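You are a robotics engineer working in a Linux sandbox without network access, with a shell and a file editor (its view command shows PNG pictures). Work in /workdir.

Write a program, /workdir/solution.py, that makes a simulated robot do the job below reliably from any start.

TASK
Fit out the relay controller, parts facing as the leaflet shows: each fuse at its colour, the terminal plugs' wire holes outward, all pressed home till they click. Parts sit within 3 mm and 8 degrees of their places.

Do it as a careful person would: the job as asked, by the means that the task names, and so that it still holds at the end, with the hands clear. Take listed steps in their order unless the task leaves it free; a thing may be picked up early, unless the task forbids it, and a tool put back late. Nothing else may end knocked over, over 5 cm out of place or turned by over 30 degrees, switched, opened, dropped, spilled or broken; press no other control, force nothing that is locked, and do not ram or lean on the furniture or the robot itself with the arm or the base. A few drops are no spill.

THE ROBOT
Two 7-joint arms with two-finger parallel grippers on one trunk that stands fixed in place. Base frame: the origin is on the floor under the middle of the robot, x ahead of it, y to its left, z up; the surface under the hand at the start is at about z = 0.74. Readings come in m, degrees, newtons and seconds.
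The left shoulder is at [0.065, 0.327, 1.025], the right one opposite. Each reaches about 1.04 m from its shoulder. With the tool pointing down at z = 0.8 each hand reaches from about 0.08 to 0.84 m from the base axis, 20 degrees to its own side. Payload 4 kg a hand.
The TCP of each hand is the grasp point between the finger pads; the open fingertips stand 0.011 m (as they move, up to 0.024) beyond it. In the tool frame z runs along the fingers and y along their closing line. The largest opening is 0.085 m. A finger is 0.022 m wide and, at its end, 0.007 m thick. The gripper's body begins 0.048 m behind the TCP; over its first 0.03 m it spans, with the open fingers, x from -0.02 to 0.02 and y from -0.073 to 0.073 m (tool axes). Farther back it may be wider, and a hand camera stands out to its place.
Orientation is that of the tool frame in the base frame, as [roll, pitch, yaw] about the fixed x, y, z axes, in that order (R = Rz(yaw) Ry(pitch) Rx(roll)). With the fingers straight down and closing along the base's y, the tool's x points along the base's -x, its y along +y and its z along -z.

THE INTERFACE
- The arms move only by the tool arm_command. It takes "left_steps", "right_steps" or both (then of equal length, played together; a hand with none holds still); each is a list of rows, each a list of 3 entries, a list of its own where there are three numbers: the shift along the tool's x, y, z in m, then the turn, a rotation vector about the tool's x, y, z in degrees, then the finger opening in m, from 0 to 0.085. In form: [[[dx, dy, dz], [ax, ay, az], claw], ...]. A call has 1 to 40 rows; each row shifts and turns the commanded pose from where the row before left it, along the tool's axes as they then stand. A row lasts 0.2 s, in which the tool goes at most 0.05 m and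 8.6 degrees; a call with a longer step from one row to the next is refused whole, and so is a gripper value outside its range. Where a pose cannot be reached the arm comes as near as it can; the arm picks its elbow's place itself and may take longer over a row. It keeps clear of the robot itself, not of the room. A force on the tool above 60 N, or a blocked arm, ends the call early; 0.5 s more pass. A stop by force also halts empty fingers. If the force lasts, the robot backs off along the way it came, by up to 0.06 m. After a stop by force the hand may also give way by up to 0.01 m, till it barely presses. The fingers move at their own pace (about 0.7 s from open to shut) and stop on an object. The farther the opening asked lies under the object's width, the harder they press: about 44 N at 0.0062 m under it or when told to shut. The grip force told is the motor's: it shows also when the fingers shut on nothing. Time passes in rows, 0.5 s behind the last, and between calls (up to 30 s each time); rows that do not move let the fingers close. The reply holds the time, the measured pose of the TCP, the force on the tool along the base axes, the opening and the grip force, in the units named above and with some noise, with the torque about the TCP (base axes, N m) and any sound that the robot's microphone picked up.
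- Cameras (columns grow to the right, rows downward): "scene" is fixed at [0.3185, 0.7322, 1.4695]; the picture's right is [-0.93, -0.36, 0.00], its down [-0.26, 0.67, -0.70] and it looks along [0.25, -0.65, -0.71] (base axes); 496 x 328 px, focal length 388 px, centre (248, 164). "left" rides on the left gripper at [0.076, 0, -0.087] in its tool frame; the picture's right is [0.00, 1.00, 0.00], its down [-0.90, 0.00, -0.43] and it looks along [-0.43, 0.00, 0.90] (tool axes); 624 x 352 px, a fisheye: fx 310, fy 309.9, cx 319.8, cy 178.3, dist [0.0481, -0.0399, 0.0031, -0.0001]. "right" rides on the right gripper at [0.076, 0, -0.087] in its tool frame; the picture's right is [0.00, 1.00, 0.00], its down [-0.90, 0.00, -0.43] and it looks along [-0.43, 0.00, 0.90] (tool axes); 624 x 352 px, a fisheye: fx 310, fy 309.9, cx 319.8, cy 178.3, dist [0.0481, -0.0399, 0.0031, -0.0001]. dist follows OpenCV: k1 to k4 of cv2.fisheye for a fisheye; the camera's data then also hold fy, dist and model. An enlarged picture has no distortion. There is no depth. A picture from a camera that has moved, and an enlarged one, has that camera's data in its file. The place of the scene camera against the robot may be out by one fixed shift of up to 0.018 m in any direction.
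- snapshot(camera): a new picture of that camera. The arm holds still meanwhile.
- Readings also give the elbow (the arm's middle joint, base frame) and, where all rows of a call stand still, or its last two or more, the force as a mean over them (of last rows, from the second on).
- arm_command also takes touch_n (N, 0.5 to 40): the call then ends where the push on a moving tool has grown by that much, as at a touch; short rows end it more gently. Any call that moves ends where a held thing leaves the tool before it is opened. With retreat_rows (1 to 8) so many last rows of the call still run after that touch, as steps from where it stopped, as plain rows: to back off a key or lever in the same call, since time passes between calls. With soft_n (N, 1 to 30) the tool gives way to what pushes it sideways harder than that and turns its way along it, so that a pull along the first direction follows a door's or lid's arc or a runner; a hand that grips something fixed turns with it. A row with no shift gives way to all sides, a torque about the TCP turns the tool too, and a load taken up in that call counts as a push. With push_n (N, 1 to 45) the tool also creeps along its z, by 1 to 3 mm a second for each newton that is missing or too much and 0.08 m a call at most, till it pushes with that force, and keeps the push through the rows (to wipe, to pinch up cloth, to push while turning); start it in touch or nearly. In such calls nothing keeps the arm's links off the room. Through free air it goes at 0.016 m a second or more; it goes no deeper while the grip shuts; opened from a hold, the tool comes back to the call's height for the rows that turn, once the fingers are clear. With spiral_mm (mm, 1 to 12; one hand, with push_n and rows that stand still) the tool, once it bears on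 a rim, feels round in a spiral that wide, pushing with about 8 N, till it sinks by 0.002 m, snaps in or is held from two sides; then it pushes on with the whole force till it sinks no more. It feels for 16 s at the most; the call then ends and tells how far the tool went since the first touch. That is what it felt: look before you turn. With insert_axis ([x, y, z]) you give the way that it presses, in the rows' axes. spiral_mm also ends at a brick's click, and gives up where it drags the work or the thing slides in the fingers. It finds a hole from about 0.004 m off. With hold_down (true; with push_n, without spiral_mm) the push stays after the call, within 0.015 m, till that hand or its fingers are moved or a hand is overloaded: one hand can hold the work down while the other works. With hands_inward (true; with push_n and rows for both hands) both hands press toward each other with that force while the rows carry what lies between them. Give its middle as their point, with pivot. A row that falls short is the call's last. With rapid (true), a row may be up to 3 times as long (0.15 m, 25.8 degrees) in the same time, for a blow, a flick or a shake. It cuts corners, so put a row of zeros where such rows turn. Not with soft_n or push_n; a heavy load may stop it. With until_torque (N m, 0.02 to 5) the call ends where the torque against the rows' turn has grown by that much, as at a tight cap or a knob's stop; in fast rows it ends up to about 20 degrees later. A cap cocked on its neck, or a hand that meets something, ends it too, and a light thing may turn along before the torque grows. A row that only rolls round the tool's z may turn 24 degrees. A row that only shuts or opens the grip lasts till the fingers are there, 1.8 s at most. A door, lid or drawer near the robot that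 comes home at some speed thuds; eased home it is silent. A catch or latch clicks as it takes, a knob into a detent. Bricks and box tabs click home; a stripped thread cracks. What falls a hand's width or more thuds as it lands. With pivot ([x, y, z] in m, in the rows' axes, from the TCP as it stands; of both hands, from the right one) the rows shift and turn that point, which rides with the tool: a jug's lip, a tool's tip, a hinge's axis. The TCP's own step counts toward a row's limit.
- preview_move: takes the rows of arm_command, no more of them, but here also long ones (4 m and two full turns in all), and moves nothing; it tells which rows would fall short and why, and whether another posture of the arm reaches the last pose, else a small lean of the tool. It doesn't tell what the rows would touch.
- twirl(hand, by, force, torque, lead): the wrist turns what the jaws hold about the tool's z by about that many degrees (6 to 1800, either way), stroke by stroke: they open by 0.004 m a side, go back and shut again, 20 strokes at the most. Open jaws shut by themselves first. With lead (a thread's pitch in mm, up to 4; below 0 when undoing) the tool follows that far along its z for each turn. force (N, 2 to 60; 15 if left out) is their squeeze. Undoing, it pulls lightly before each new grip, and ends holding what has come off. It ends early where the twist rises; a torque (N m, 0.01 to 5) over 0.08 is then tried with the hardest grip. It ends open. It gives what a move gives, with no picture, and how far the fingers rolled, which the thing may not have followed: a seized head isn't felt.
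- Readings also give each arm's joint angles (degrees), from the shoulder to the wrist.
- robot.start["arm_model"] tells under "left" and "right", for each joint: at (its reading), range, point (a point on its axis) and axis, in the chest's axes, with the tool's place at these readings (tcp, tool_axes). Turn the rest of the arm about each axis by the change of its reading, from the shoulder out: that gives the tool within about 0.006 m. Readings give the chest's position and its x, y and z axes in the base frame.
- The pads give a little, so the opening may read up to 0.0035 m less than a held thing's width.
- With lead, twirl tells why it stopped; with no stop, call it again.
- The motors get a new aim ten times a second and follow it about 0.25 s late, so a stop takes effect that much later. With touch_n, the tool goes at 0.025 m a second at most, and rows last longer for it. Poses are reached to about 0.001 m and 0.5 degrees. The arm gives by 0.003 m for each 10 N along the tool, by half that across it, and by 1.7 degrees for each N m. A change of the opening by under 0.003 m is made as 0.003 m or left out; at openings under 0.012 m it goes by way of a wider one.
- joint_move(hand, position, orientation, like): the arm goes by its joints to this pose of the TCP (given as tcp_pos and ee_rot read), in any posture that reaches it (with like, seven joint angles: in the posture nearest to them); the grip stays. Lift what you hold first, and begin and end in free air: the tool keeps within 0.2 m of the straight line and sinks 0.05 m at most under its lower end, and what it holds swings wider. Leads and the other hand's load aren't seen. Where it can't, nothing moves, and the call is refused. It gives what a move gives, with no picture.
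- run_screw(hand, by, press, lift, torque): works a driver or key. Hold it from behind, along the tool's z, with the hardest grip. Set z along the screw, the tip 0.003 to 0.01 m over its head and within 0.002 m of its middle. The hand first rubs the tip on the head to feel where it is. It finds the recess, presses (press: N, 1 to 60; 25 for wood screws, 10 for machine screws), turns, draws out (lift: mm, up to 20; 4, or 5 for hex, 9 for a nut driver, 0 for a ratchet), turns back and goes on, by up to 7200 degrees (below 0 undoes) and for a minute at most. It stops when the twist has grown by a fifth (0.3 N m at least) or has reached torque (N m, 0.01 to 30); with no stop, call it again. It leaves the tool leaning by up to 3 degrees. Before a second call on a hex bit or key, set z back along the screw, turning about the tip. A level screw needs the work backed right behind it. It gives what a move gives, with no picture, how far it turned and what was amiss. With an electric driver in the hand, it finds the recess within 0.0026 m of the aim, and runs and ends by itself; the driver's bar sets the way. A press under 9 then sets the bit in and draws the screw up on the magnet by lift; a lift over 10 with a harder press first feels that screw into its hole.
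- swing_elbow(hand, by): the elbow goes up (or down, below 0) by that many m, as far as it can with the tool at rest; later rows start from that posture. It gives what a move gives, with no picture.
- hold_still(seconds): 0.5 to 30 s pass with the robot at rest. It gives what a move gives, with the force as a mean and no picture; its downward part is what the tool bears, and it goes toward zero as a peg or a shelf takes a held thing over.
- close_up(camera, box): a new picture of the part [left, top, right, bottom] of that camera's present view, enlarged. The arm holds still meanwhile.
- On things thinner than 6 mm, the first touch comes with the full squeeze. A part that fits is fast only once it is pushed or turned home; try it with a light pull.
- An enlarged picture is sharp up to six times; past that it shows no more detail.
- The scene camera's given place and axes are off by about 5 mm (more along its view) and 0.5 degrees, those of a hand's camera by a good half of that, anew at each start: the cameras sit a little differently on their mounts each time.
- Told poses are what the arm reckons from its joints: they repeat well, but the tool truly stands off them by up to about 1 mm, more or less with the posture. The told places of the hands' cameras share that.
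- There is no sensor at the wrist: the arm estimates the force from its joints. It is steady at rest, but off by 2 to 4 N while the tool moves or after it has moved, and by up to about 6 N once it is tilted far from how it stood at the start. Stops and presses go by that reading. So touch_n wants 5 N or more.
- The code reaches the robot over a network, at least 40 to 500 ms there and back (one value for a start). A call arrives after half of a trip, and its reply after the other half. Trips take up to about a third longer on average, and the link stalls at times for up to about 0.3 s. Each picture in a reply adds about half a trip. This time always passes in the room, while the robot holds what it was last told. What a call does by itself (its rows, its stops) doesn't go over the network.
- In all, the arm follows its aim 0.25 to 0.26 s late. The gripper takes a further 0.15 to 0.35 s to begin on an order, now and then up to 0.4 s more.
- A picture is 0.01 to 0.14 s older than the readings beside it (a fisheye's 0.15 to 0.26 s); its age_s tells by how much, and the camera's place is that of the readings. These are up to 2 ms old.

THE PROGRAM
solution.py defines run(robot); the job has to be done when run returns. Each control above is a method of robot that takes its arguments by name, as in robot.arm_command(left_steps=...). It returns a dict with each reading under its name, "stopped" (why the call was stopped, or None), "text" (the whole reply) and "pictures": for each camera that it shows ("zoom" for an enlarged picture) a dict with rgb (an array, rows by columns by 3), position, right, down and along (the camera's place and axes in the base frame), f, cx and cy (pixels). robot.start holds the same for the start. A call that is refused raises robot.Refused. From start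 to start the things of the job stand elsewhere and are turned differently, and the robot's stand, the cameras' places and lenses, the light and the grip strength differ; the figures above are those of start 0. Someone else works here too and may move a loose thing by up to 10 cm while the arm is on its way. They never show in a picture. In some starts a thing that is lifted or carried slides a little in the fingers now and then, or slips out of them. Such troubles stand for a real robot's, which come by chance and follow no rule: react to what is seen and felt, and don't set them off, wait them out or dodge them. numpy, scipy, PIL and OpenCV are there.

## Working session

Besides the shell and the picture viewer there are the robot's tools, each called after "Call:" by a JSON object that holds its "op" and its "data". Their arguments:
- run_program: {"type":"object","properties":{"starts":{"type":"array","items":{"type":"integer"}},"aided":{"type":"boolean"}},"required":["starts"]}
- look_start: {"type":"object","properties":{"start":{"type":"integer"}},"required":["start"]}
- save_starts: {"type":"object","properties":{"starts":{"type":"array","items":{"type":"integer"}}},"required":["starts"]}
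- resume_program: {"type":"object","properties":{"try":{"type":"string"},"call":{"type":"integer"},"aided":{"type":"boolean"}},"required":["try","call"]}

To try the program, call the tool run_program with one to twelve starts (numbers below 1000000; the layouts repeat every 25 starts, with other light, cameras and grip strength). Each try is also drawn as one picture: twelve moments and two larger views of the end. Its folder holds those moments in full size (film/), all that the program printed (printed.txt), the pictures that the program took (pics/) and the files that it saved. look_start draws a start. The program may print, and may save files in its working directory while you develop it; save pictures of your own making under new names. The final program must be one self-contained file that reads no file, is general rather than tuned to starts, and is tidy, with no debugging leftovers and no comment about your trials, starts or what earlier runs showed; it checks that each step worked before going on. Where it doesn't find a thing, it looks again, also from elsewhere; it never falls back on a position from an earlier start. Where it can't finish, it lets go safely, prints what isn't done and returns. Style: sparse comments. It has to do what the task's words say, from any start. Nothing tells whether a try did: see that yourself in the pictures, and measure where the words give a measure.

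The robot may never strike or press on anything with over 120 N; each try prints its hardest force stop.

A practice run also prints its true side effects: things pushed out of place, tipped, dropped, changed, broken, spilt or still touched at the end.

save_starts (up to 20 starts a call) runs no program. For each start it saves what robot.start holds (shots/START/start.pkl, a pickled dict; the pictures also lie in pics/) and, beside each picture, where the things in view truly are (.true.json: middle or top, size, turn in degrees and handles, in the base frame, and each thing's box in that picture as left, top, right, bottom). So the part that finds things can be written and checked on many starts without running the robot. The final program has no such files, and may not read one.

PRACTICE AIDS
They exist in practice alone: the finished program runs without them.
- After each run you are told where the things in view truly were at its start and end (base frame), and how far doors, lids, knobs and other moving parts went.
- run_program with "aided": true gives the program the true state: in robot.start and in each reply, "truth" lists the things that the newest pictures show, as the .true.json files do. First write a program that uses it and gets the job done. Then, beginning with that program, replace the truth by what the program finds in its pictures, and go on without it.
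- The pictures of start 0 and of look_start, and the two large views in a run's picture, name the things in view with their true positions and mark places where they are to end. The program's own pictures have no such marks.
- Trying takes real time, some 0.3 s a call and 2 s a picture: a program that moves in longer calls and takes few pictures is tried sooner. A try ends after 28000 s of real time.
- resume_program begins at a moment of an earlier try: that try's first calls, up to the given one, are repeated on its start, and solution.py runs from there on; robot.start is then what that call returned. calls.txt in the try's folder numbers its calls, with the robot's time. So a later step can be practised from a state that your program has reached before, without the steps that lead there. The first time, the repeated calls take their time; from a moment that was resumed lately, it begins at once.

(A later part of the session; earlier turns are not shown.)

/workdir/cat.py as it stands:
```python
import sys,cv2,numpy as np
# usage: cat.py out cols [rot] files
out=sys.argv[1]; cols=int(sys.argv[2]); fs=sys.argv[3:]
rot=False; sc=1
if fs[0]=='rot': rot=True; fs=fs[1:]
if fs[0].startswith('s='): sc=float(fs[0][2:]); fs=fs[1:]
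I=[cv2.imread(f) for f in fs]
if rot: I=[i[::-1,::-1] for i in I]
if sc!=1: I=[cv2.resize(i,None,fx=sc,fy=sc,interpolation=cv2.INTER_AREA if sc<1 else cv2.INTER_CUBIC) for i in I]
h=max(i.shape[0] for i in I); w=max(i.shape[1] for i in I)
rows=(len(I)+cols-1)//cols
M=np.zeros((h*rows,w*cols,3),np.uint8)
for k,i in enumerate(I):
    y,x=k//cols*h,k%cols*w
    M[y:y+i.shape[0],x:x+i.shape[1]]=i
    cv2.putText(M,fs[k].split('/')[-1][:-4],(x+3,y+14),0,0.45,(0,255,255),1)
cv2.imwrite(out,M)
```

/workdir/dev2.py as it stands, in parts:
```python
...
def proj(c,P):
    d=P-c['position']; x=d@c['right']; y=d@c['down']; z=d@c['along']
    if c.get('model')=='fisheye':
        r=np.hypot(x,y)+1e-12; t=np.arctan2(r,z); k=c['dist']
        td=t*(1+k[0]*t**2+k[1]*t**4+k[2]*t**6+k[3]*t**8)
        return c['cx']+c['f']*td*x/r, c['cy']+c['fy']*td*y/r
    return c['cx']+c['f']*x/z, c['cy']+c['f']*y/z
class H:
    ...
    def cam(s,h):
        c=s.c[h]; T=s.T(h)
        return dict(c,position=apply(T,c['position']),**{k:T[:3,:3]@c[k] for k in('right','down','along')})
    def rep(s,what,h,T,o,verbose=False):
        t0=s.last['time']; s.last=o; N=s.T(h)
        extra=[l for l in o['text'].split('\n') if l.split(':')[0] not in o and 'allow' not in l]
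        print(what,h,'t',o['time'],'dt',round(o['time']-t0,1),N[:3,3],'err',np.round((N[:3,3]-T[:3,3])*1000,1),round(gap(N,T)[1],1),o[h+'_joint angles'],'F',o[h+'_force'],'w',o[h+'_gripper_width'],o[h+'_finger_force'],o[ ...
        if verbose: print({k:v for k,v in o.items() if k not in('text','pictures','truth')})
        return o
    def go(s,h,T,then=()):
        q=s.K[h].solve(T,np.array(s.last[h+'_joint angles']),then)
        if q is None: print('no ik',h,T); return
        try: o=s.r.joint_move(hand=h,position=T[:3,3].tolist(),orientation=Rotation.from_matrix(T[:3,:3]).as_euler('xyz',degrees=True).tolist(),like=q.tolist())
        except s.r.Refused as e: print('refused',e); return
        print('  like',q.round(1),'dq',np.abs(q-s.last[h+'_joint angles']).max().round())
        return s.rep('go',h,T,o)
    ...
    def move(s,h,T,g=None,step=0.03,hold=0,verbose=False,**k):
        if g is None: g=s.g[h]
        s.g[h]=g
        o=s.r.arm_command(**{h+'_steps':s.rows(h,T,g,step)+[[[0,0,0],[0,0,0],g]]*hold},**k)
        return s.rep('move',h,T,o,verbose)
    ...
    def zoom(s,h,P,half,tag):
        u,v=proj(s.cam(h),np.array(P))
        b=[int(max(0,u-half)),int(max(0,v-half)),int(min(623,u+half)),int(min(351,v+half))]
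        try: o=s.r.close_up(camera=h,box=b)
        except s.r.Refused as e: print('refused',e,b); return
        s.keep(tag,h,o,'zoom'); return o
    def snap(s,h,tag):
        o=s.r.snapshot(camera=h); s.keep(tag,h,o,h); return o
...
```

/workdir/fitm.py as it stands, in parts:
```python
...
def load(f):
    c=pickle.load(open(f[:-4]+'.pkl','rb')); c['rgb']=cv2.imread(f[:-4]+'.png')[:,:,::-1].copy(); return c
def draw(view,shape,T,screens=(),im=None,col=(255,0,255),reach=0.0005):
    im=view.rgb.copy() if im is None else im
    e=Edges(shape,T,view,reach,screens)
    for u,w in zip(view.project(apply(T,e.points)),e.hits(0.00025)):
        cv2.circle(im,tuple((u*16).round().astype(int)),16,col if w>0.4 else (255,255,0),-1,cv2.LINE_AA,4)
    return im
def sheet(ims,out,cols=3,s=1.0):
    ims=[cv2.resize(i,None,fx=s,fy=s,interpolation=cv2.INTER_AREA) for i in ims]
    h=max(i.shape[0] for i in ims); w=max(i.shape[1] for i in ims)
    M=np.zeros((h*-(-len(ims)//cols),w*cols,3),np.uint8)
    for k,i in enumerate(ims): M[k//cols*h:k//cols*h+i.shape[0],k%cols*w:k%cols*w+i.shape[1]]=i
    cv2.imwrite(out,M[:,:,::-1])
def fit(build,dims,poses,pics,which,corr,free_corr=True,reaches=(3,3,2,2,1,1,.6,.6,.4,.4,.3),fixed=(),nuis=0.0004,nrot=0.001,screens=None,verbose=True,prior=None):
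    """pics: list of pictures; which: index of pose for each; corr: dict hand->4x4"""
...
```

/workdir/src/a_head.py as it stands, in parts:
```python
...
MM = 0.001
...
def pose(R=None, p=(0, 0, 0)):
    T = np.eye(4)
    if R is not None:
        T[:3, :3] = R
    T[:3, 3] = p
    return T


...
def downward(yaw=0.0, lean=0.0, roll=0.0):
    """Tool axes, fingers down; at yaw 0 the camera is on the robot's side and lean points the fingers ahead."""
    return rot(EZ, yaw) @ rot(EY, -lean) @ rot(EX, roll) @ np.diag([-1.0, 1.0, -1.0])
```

View /workdir/v/a.png

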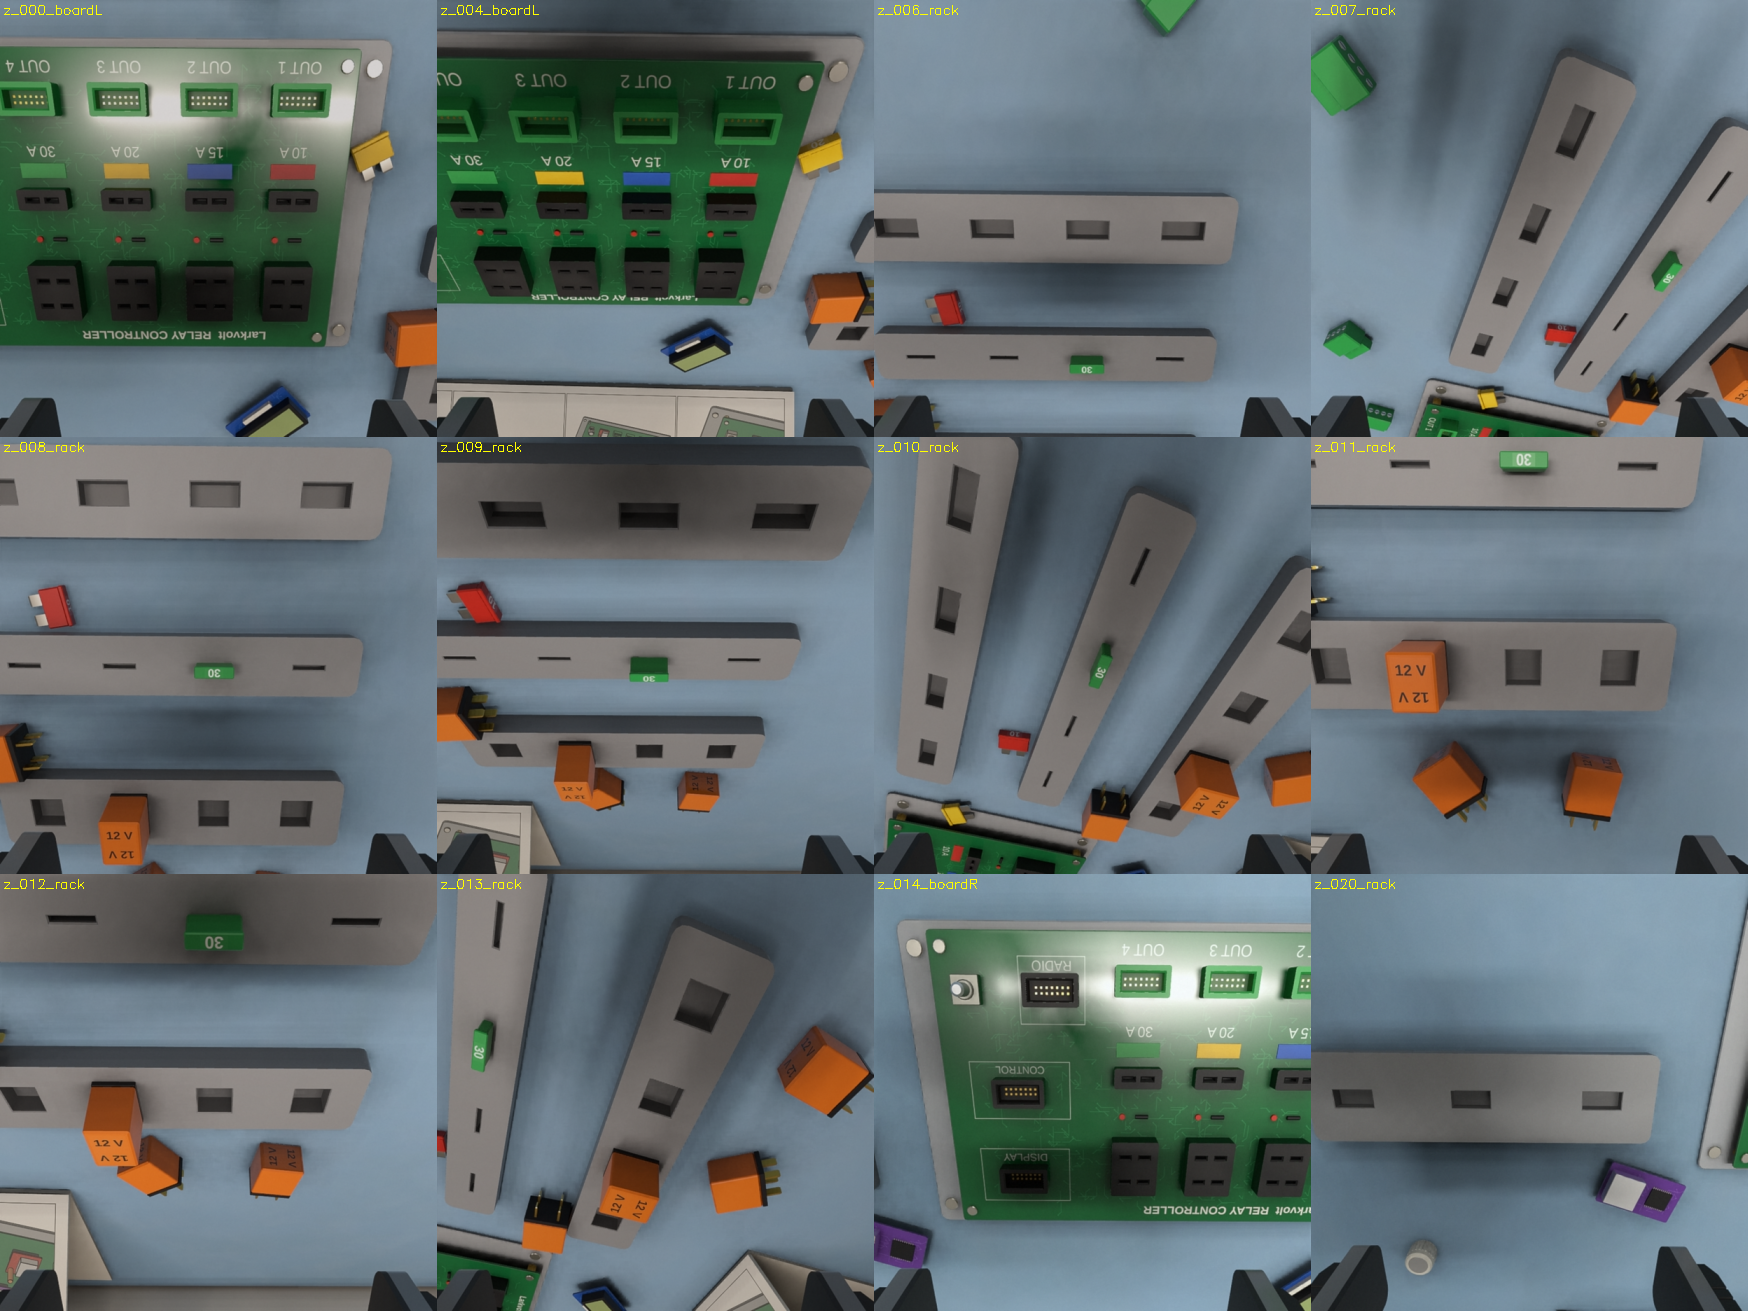

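View /workdir/v/b.png

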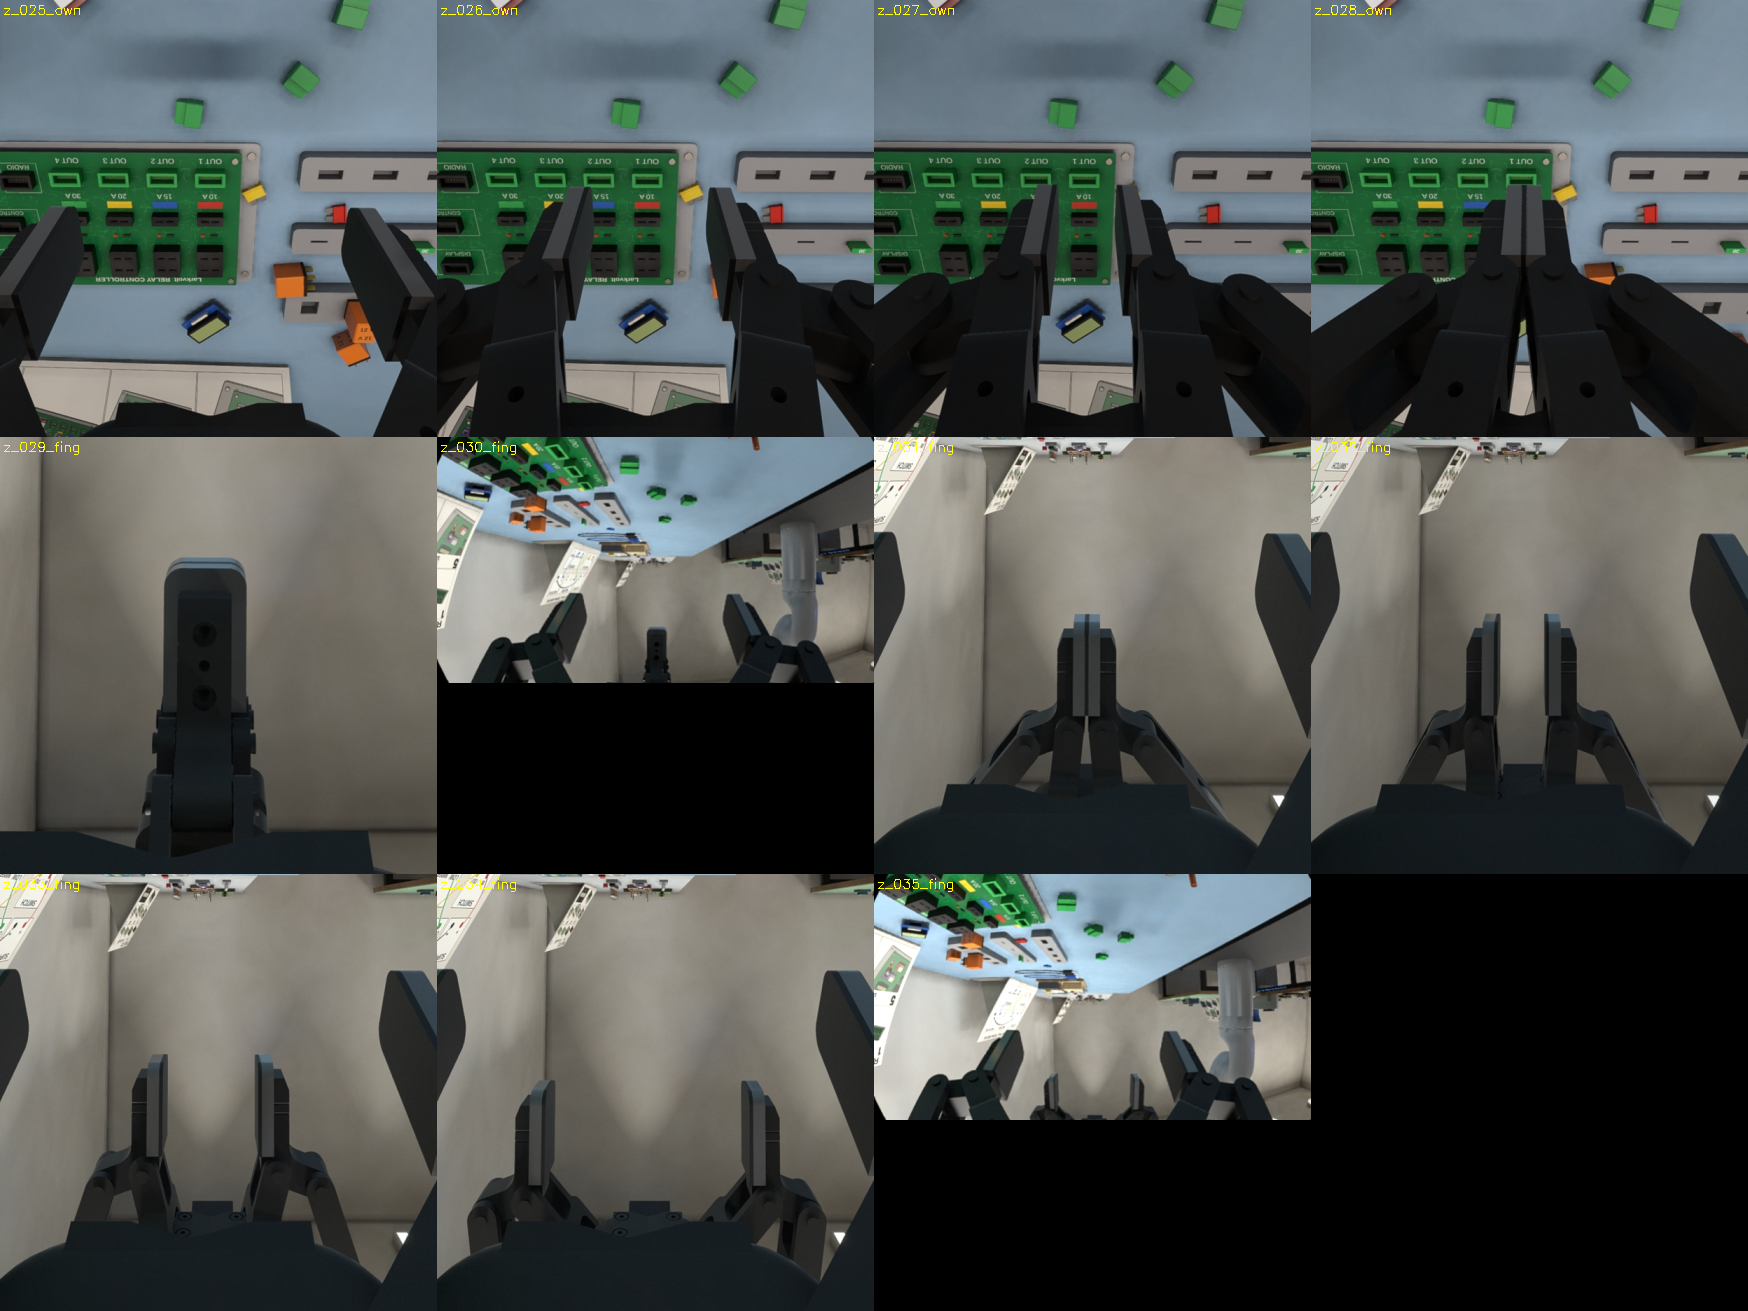

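```bash
cd /workdir && cat > fit_board3.py <<'E'
exec(open('fit_board.py').read().split("if __name__")[0])
d,poses,corr=pickle.load(open('board_fit2.pkl','rb'))
T=poses[0]@pose(None,(1.5*MM,0,0))
d.update(w=243,x0=-95.5,plw=275,plx=0,dmx=83.5,dmy=45,cmx=83.5,cmy=-2,rmx=66,rmy=-48.5,ex=104.5,ey=-48.5)
for k in 'dcr': d.update({k+'mw':25.5,k+'mh':13.5,k+'mz':9,k+'miw':20.5,k+'mih':9})
pics=[load(f) for f in sorted(glob.glob('runs/006_start0/z_*board?.pkl'))]
d,poses,corr,views,sh=fit(build,d,[T],pics,[0]*len(pics),corr,reaches=(2,2,2,1.5,1.5,1,1,.7,.7,.5,.5,.4),prior=lambda P,d:P[0][:2,2]/1e-4)
pickle.dump((d,poses,corr),open('board_fit3.pkl','wb'))
sheet([draw(views[i],sh,poses[0]) for i in (0,3,4,6,9,10)],'v/a.png')
E
time python3 fit_board3.py
```

```text
{'plw': 278.97, 'plh': 157.17, 'plz': -9.52, 'plx': -0.04, 'ply': 0.02, 'w': 245.59, 'h': 147.24, 'x0': -96.53, 'dx': 40.39, 'rw': 24.7, 'rh': 30.52, 'rz': 10.71, 'ry': 37.52, 'fw': 23.64, 'fh': 9.81, 'fz': 8.33, 'fy': -9.83, 'pw': 25.22, 'ph': 13.26, 'pz': 10.11, 'py': -53.21, 'ly': -22.64, 'lw': 22.06, 'lh': 7.17, 'piw': 20.47, 'pih': 8.67, 'fsx': 4.63, 'fsw': 6.91, 'fsh': 2.69, 'rsx': 5.12, 'rsy': 6.91, 'rsw': 6.67, 'rsh': 2.74, 'dmw': 25.93, 'dmh': 14.26, 'dmz': 8.77, 'dmx': 84.72, 'dmy': 45.37, 'dmiw': 21.31, 'dmih': 9.76, 'cmw': 26.06, 'cmh': 14.43, 'cmz': 8.7, 'cmx': 84.71, 'cmy': -1.89, 'cmiw': 21.44, 'cmih': 9.7, 'rmw': 25.92, 'rmh': 14.15, 'rmz': 8.87, 'rmx': 67.0, 'rmy': -49.22, 'rmiw': 21.4, 'rmih': 9.77, 'ew': 12.93, 'eh': 12.72, 'ez': 5.84, 'ex': 106.36, 'ey': -49.36, 'sd': 6.0, 'sz': 18.66}
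pose [560.   -20.09 753.31] [  0.    -0.   -89.95]
left [ 0.4  -0.61  3.03] [ 0.08  0.25 -0.35]
right [ 3.06 -0.96 -1.79] [ 0.16  0.25 -0.25]
  view [-0.26  0.03 -0.13] [0.04 0.05 0.04] 1550 0.7 0.074
  view [0.08 0.   0.08] [-0.05 -0.02  0.01] 1358 0.7 0.07
  view [-0.38  0.13 -0.01] [0.03 0.06 0.02] 1989 0.63 0.105
  view [ 0.26 -0.3   0.02] [-0.07 -0.04 -0.06] 1656 0.65 0.099
  view [-0.02 -0.05  0.13] [-0.01  0.02  0.05] 1726 0.62 0.103
  view [ 0.32  0.17 -0.09] [ 0.06 -0.07 -0.06] 1818 0.65 0.083
  view [ 0.09 -0.05  0.  ] [ 0.01  0.   -0.02] 1601 0.69 0.071
  view [ 0.14  0.25 -0.17] [ 0.03 -0.03 -0.  ] 1839 0.61 0.119
  view [-0.16 -0.11  0.04] [0.02 0.   0.01] 1386 0.73 0.069
  view [-0.17 -0.14  0.06] [-0.09  0.01 -0.02] 1572 0.64 0.098
  view [ 0.3  -0.16  0.01] [ 0.05 -0.03 -0.  ] 1704 0.6 0.113
  view [-0.2   0.22  0.06] [-0.02  0.04  0.04] 1760 0.6 0.09
real	0m14.804s
user	0m16.677s
sys	0m0.513s
```

View /workdir/v/a.png

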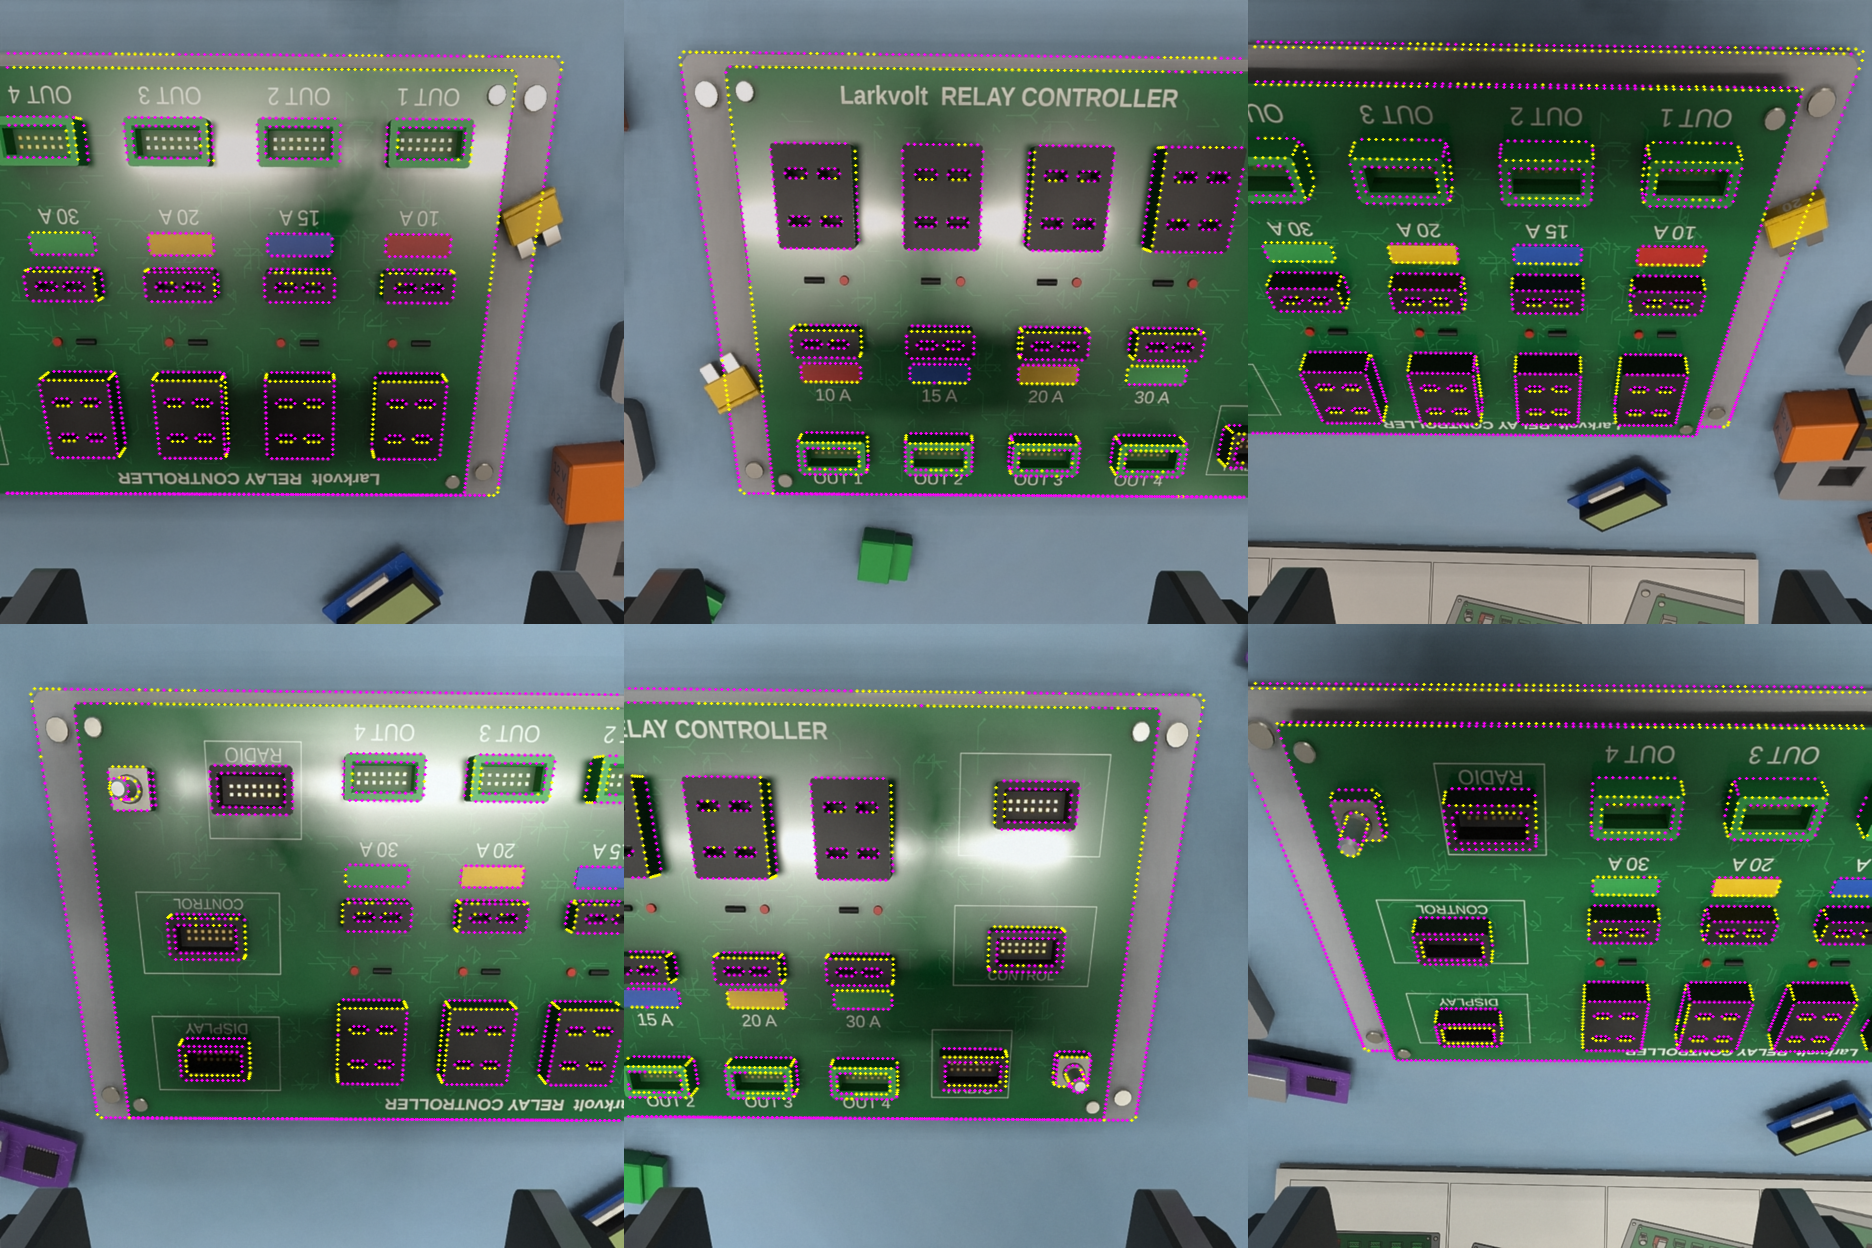

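```bash
cd /workdir && cat > body.py <<'E'
import os
def run(robot):
    t0=time.time(); print('wall',t0%10000,os.cpu_count(),os.getpid())
    h=H(robot)
    truth=robot.start['truth']
    if isinstance(truth,dict): truth=truth['things']
    done=[]
    def see(hand,x,y):
        o=h.snap(hand,'survey')
        tr=o['truth']['things'] if isinstance(o['truth'],dict) else o['truth']
        for t in tr:
            P=np.array(t['centre'])
            if any(np.linalg.norm(P-q)<0.004 for q in done): continue
            if -0.2<P[0]-x<0.14 and abs(P[1]-y)<0.22 or (x>0.6 and P[0]>x and abs(P[1]-y)<0.3):
                u,v=proj(h.cam(hand),P)
                if 30<u<594 and 25<v<327:
                    h.zoom(hand,P,45,'part'); done.append(P)
    h.go('right',pose(downward(0,-10),[0.40,-0.45,1.05])); see('right',0.40,-0.45)
    h.go('left',pose(downward(0,-10),[0.40,0.30,1.05])); see('left',0.40,0.30)
    h.move('left',pose(downward(0,0),[0.68,0.30,1.05]),step=0.04,hold=2); see('left',0.68,0.30)
    h.move('right',pose(downward(0,0),[0.68,-0.42,1.05]),step=0.04,hold=2); see('right',0.68,-0.42)
    h.move('right',pose(downward(0,0),[0.64,-0.05,1.05]),step=0.04,hold=2); see('right',0.68,-0.05)
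    h.move('right',pose(downward(0,-10),[0.42,-0.05,1.05]),step=0.04,hold=2); see('right',0.40,-0.05)
    h.move('right',pose(downward(0,0),[0.40,-0.40,1.05]),step=0.04)
    print('wall',time.time()-t0)
E
cat src/a_head.py src/b_kin.py dev2.py body.py > solution.py; sed -i "s/print(what,h,'t'/if verbose or o['stopped']: print(what,h,'t'/; s/^        print('  like'.*//" solution.py
```

```text
(no output)
```

Call:
{"op": "run_program", "data": {"starts": [1,2,3,10,14,19], "aided": true}}

```text
start 1: the program ran to its end; ended at 59 s after 28 calls; force stops 0; side effects: none; picture: runs/007_start1/film.png
truly, at the start (base frame, m): red fuse middle [0.541, 0.221, 0.742], turned -61.0 degrees; blue fuse middle [0.514, 0.329, 0.742], turned 7.0 degrees; yellow fuse middle [0.606, 0.118, 0.742], turned 153.0 degrees; green fuse middle [0.609, 0.193, 0.742], turned 172.0 degrees; green terminal plug middle [0.399, 0.286, 0.746], turned -70.0 degrees; green terminal plug middle [0.409, 0.152, 0.756], turned -118.0 degrees; green terminal plug middle [0.386, 0.11, 0.756], turned -118.0 degrees; green terminal plug middle [0.524, 0.108, 0.746], turned -11.0 degrees; blue display module middle [0.731, -0.344, 0.749], turned -171.0 degrees; purple control module middle [0.66, -0.26, 0.749], turned 73.0 degrees; red radio module middle [0.444, -0.123, 0.754], turned 7.0 degrees; white knob middle [0.497, -0.351, 0.748], turned 83.0 degrees; orange relay middle [0.715, 0.35, 0.75], turned -128.0 degrees; orange relay middle [0.823, 0.224, 0.75], turned -1.0 degrees; orange relay middle [0.737, 0.24, 0.75], turned -145.0 degrees; orange relay middle [0.66, 0.044, 0.751], turned 20.0 degrees
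truly, at the end (base frame, m): red fuse middle [0.541, 0.221, 0.742], turned -61.0 degrees; blue fuse middle [0.514, 0.329, 0.742], turned 7.0 degrees; yellow fuse middle [0.606, 0.118, 0.742], turned 153.0 degrees; green fuse middle [0.609, 0.193, 0.742], turned 172.0 degrees; green terminal plug middle [0.399, 0.286, 0.746], turned -70.0 degrees; green terminal plug middle [0.409, 0.152, 0.756], turned -118.0 degrees; green terminal plug middle [0.386, 0.11, 0.756], turned -118.0 degrees; green terminal plug middle [0.524, 0.108, 0.746], turned -11.0 degrees; blue display module middle [0.731, -0.344, 0.749], turned -171.0 degrees; purple control module middle [0.66, -0.26, 0.749], turned 73.0 degrees; red radio module middle [0.444, -0.123, 0.754], turned 7.0 degrees; white knob middle [0.497, -0.351, 0.748], turned 83.0 degrees; orange relay middle [0.715, 0.35, 0.75], turned -128.0 degrees; orange relay middle [0.823, 0.224, 0.75], turned -1.0 degrees; orange relay middle [0.737, 0.24, 0.75], turned -145.0 degrees; orange relay middle [0.66, 0.044, 0.751], turned 20.0 degrees
wall 6118.864417552948 2 1893
wall 50.548405170440674

start 2: the program ran to its end; ended at 34 s after 27 calls; force stops 0; side effects: none; picture: runs/007_start2/film.png
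truly, at the start (base frame, m): red fuse middle [0.58, 0.131, 0.754], turned -90.0 degrees; blue fuse middle [0.562, 0.27, 0.742], turned 98.0 degrees; yellow fuse middle [0.543, 0.109, 0.742], turned 34.0 degrees; green fuse middle [0.58, 0.179, 0.754], turned -90.0 degrees; green terminal plug middle [0.56, 0.326, 0.746], turned -165.0 degrees; green terminal plug middle [0.347, 0.091, 0.746], turned 36.0 degrees; green terminal plug middle [0.505, 0.131, 0.756], turned -90.0 degrees; green terminal plug middle [0.429, 0.042, 0.746], turned 124.0 degrees; blue display module middle [0.416, -0.069, 0.749], turned -55.0 degrees; purple control module middle [0.7, -0.206, 0.749], turned 110.0 degrees; red radio module middle [0.668, -0.373, 0.754], turned 27.0 degrees; white knob middle [0.389, -0.166, 0.748], turned -31.0 degrees; orange relay middle [0.725, 0.266, 0.75], turned -137.0 degrees; orange relay middle [0.734, 0.198, 0.75], turned 104.0 degrees; orange relay middle [0.713, 0.125, 0.75], turned 175.0 degrees; orange relay middle [0.712, -0.039, 0.75], turned 109.0 degrees
truly, at the end (base frame, m): red fuse middle [0.58, 0.131, 0.754], turned -90.0 degrees; blue fuse middle [0.562, 0.27, 0.742], turned 98.0 degrees; yellow fuse middle [0.543, 0.109, 0.742], turned 34.0 degrees; green fuse middle [0.58, 0.179, 0.754], turned -90.0 degrees; green terminal plug middle [0.56, 0.326, 0.746], turned -165.0 degrees; green terminal plug middle [0.347, 0.091, 0.746], turned 36.0 degrees; green terminal plug middle [0.505, 0.131, 0.756], turned -90.0 degrees; green terminal plug middle [0.429, 0.042, 0.746], turned 124.0 degrees; blue display module middle [0.416, -0.069, 0.749], turned -55.0 degrees; purple control module middle [0.7, -0.206, 0.749], turned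 110.0 degrees; red radio module middle [0.668, -0.373, 0.754], turned 27.0 degrees; white knob middle [0.389, -0.166, 0.748], turned -31.0 degrees; orange relay middle [0.725, 0.266, 0.75], turned -137.0 degrees; orange relay middle [0.734, 0.198, 0.75], turned 104.0 degrees; orange relay middle [0.713, 0.125, 0.75], turned 175.0 degrees; orange relay middle [0.712, -0.039, 0.75], turned 109.0 degrees
wall 6092.835289001465 2 1860
wall 37.52042293548584

start 3: the program ran to its end; ended at 48 s after 28 calls; force stops 0; side effects: none; picture: runs/007_start3/film.png
truly, at the start (base frame, m): red fuse middle [0.58, 0.231, 0.754], turned -90.0 degrees; blue fuse middle [0.739, 0.298, 0.742], turned -110.0 degrees; yellow fuse middle [0.625, 0.161, 0.742], turned -65.0 degrees; green fuse middle [0.555, 0.168, 0.742], turned -165.0 degrees; green terminal plug middle [0.437, 0.276, 0.746], turned -138.0 degrees; green terminal plug middle [0.505, 0.279, 0.756], turned -90.0 degrees; green terminal plug middle [0.539, 0.226, 0.746], turned -68.0 degrees; green terminal plug middle [0.418, 0.087, 0.746], turned 103.0 degrees; blue display module middle [0.527, -0.246, 0.749], turned -65.0 degrees; purple control module middle [0.655, -0.448, 0.749], turned -90.0 degrees; red radio module middle [0.715, -0.109, 0.754], turned -138.0 degrees; white knob middle [0.731, -0.018, 0.748], turned -155.0 degrees; orange relay middle [0.624, 0.327, 0.75], turned 77.0 degrees; orange relay middle [0.793, 0.257, 0.75], turned -67.0 degrees; orange relay middle [0.709, 0.112, 0.75], turned -106.0 degrees; orange relay middle [0.794, 0.175, 0.75], turned 40.0 degrees
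truly, at the end (base frame, m): red fuse middle [0.58, 0.231, 0.754], turned -90.0 degrees; blue fuse middle [0.739, 0.298, 0.742], turned -110.0 degrees; yellow fuse middle [0.625, 0.161, 0.742], turned -65.0 degrees; green fuse middle [0.555, 0.168, 0.742], turned -165.0 degrees; green terminal plug middle [0.437, 0.276, 0.746], turned -138.0 degrees; green terminal plug middle [0.505, 0.279, 0.756], turned -90.0 degrees; green terminal plug middle [0.539, 0.226, 0.746], turned -68.0 degrees; green terminal plug middle [0.418, 0.087, 0.746], turned 103.0 degrees; blue display module middle [0.527, -0.246, 0.749], turned -65.0 degrees; purple control module middle [0.655, -0.448, 0.749], turned -90.0 degrees; red radio module middle [0.715, -0.109, 0.754], turned -138.0 degrees; white knob middle [0.731, -0.018, 0.748], turned -155.0 degrees; orange relay middle [0.624, 0.327, 0.75], turned 77.0 degrees; orange relay middle [0.793, 0.257, 0.75], turned -67.0 degrees; orange relay middle [0.709, 0.112, 0.75], turned -106.0 degrees; orange relay middle [0.794, 0.175, 0.75], turned 40.0 degrees
wall 6090.923976659775 2 1851
wall 45.92028546333313

start 10: the program ran to its end; ended at 39 s after 27 calls; force stops 0; side effects: none; picture: runs/007_start10/film.png
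truly, at the start (base frame, m): red fuse middle [0.628, 0.152, 0.742], turned -142.0 degrees; blue fuse middle [0.58, 0.277, 0.754], turned -90.0 degrees; yellow fuse middle [0.438, 0.026, 0.742], turned 167.0 degrees; green fuse middle [0.58, 0.229, 0.754], turned -90.0 degrees; green terminal plug middle [0.617, 0.343, 0.746], turned -148.0 degrees; green terminal plug middle [0.444, 0.287, 0.746], turned -26.0 degrees; green terminal plug middle [0.383, 0.077, 0.746], turned -85.0 degrees; green terminal plug middle [0.454, 0.098, 0.746], turned 149.0 degrees; blue display module middle [0.431, -0.341, 0.749], turned 129.0 degrees; purple control module middle [0.641, -0.02, 0.754], turned -168.0 degrees; red radio module middle [0.635, -0.45, 0.754], turned 76.0 degrees; white knob middle [0.418, -0.113, 0.748], turned 139.0 degrees; orange relay middle [0.777, 0.308, 0.75], turned 113.0 degrees; orange relay middle [0.665, 0.229, 0.765], turned -90.0 degrees; orange relay middle [0.77, 0.176, 0.75], turned 4.0 degrees; orange relay middle [0.713, 0.133, 0.75], turned -108.0 degrees
truly, at the end (base frame, m): red fuse middle [0.628, 0.152, 0.742], turned -142.0 degrees; blue fuse middle [0.58, 0.277, 0.754], turned -90.0 degrees; yellow fuse middle [0.438, 0.026, 0.742], turned 167.0 degrees; green fuse middle [0.58, 0.229, 0.754], turned -90.0 degrees; green terminal plug middle [0.617, 0.343, 0.746], turned -148.0 degrees; green terminal plug middle [0.444, 0.287, 0.746], turned -26.0 degrees; green terminal plug middle [0.383, 0.077, 0.746], turned -85.0 degrees; green terminal plug middle [0.454, 0.098, 0.746], turned 149.0 degrees; blue display module middle [0.431, -0.341, 0.749], turned 129.0 degrees; purple control module middle [0.641, -0.02, 0.754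], turned -168.0 degrees; red radio module middle [0.635, -0.45, 0.754], turned 76.0 degrees; white knob middle [0.418, -0.113, 0.748], turned 139.0 degrees; orange relay middle [0.777, 0.308, 0.75], turned 113.0 degrees; orange relay middle [0.665, 0.229, 0.765], turned -90.0 degrees; orange relay middle [0.77, 0.176, 0.75], turned 4.0 degrees; orange relay middle [0.713, 0.133, 0.75], turned -108.0 degrees
wall 6094.472713470459 2 1876
wall 41.32931423187256

start 14: the program ran to its end; ended at 53 s after 26 calls; force stops 0; side effects: none; picture: runs/007_start14/film.png
truly, at the start (base frame, m): red fuse middle [0.547, 0.293, 0.742], turned -110.0 degrees; blue fuse middle [0.63, 0.327, 0.754], turned -90.0 degrees; yellow fuse middle [0.674, 0.205, 0.742], turned -61.0 degrees; green fuse middle [0.664, 0.312, 0.742], turned 58.0 degrees; green terminal plug middle [0.668, 0.393, 0.746], turned 159.0 degrees; green terminal plug middle [0.47, 0.256, 0.756], turned -99.0 degrees; green terminal plug middle [0.559, 0.237, 0.746], turned -18.0 degrees; green terminal plug middle [0.575, 0.189, 0.746], turned 167.0 degrees; blue display module middle [0.46, -0.152, 0.749], turned 24.0 degrees; purple control module middle [0.803, -0.332, 0.749], turned 40.0 degrees; red radio module middle [0.619, -0.055, 0.759], turned -88.0 degrees; white knob middle [0.713, -0.187, 0.748], turned -87.0 degrees; orange relay middle [0.752, 0.41, 0.75], turned -10.0 degrees; orange relay middle [0.797, 0.319, 0.75], turned -20.0 degrees; orange relay middle [0.763, 0.241, 0.75], turned -130.0 degrees; orange relay middle [0.763, 0.107, 0.75], turned -24.0 degrees
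truly, at the end (base frame, m): red fuse middle [0.547, 0.293, 0.742], turned -110.0 degrees; blue fuse middle [0.63, 0.327, 0.754], turned -90.0 degrees; yellow fuse middle [0.674, 0.205, 0.742], turned -61.0 degrees; green fuse middle [0.664, 0.312, 0.742], turned 58.0 degrees; green terminal plug middle [0.668, 0.393, 0.746], turned 159.0 degrees; green terminal plug middle [0.47, 0.256, 0.756], turned -99.0 degrees; green terminal plug middle [0.559, 0.237, 0.746], turned -18.0 degrees; green terminal plug middle [0.575, 0.189, 0.746], turned 167.0 degrees; blue display module middle [0.46, -0.152, 0.749], turned 24.0 degrees; purple control module middle [0.803, -0.332, 0.749], turned 40.0 degrees; red radio module middle [0.619, -0.055, 0.759], turned -88.0 degrees; white knob middle [0.713, -0.187, 0.748], turned -87.0 degrees; orange relay middle [0.752, 0.41, 0.75], turned -10.0 degrees; orange relay middle [0.797, 0.319, 0.75], turned -20.0 degrees; orange relay middle [0.763, 0.241, 0.75], turned -130.0 degrees; orange relay middle [0.763, 0.107, 0.75], turned -24.0 degrees
wall 6093.932895898819 2 1868
wall 48.088281869888306

start 19: the program ran to its end; ended at 35 s after 28 calls; force stops 0; side effects: none; picture: runs/007_start19/film.png
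truly, at the start (base frame, m): red fuse middle [0.508, 0.191, 0.742], turned -87.0 degrees; blue fuse middle [0.662, 0.418, 0.742], turned -169.0 degrees; yellow fuse middle [0.683, 0.168, 0.742], turned -173.0 degrees; green fuse middle [0.702, 0.315, 0.742], turned -117.0 degrees; green terminal plug middle [0.564, 0.367, 0.746], turned 96.0 degrees; green terminal plug middle [0.409, 0.208, 0.746], turned -69.0 degrees; green terminal plug middle [0.484, 0.24, 0.746], turned 157.0 degrees; green terminal plug middle [0.473, 0.044, 0.746], turned 176.0 degrees; blue display module middle [0.453, -0.349, 0.749], turned -130.0 degrees; purple control module middle [0.663, -0.429, 0.749], turned -116.0 degrees; red radio module middle [0.639, -0.082, 0.759], turned -115.0 degrees; white knob middle [0.73, -0.104, 0.748], turned -129.0 degrees; orange relay middle [0.884, 0.299, 0.75], turned 107.0 degrees; orange relay middle [0.76, 0.218, 0.765], turned -81.0 degrees; orange relay middle [0.768, 0.171, 0.765], turned -81.0 degrees; orange relay middle [0.731, 0.043, 0.75], turned 4.0 degrees
truly, at the end (base frame, m): red fuse middle [0.508, 0.191, 0.742], turned -87.0 degrees; blue fuse middle [0.662, 0.418, 0.742], turned -169.0 degrees; yellow fuse middle [0.683, 0.168, 0.742], turned -173.0 degrees; green fuse middle [0.702, 0.315, 0.742], turned -117.0 degrees; green terminal plug middle [0.564, 0.367, 0.746], turned 96.0 degrees; green terminal plug middle [0.409, 0.208, 0.746], turned -69.0 degrees; green terminal plug middle [0.484, 0.24, 0.746], turned 157.0 degrees; green terminal plug middle [0.473, 0.044, 0.746], turned 176.0 degrees; blue display module middle [0.453, -0.349, 0.749], turned -130.0 degrees; purple control module middle [0.663, -0.429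, 0.749], turned -116.0 degrees; red radio module middle [0.639, -0.082, 0.759], turned -115.0 degrees; white knob middle [0.73, -0.104, 0.748], turned -129.0 degrees; orange relay middle [0.884, 0.299, 0.75], turned 107.0 degrees; orange relay middle [0.76, 0.218, 0.765], turned -81.0 degrees; orange relay middle [0.768, 0.171, 0.765], turned -81.0 degrees; orange relay middle [0.731, 0.043, 0.75], turned 4.0 degrees
wall 6112.018709421158 2 1885
wall 41.848284006118774
```

```bash
cd /workdir && ls runs && grep -h wall runs/*/printed.txt
```

```text
003_start0
004_start0
005_start0
006_start0
007_start1
007_start10
007_start14
007_start19
007_start2
007_start3
wall 6118.864417552948 2 1893
wall 50.548405170440674
wall 6094.472713470459 2 1876
wall 41.32931423187256
wall 6093.932895898819 2 1868
wall 48.088281869888306
wall 6112.018709421158 2 1885
wall 41.848284006118774
wall 6092.835289001465 2 1860
wall 37.52042293548584
wall 6090.923976659775 2 1851
wall 45.92028546333313
```

```bash
cd /workdir && python3 cat.py v/a.png 3 rot runs/007_start{1,14}/z_*survey.png && python3 cat.py v/b.png 3 rot runs/007_start{10,19}/z_*survey.png
```

```text
(no output)
```

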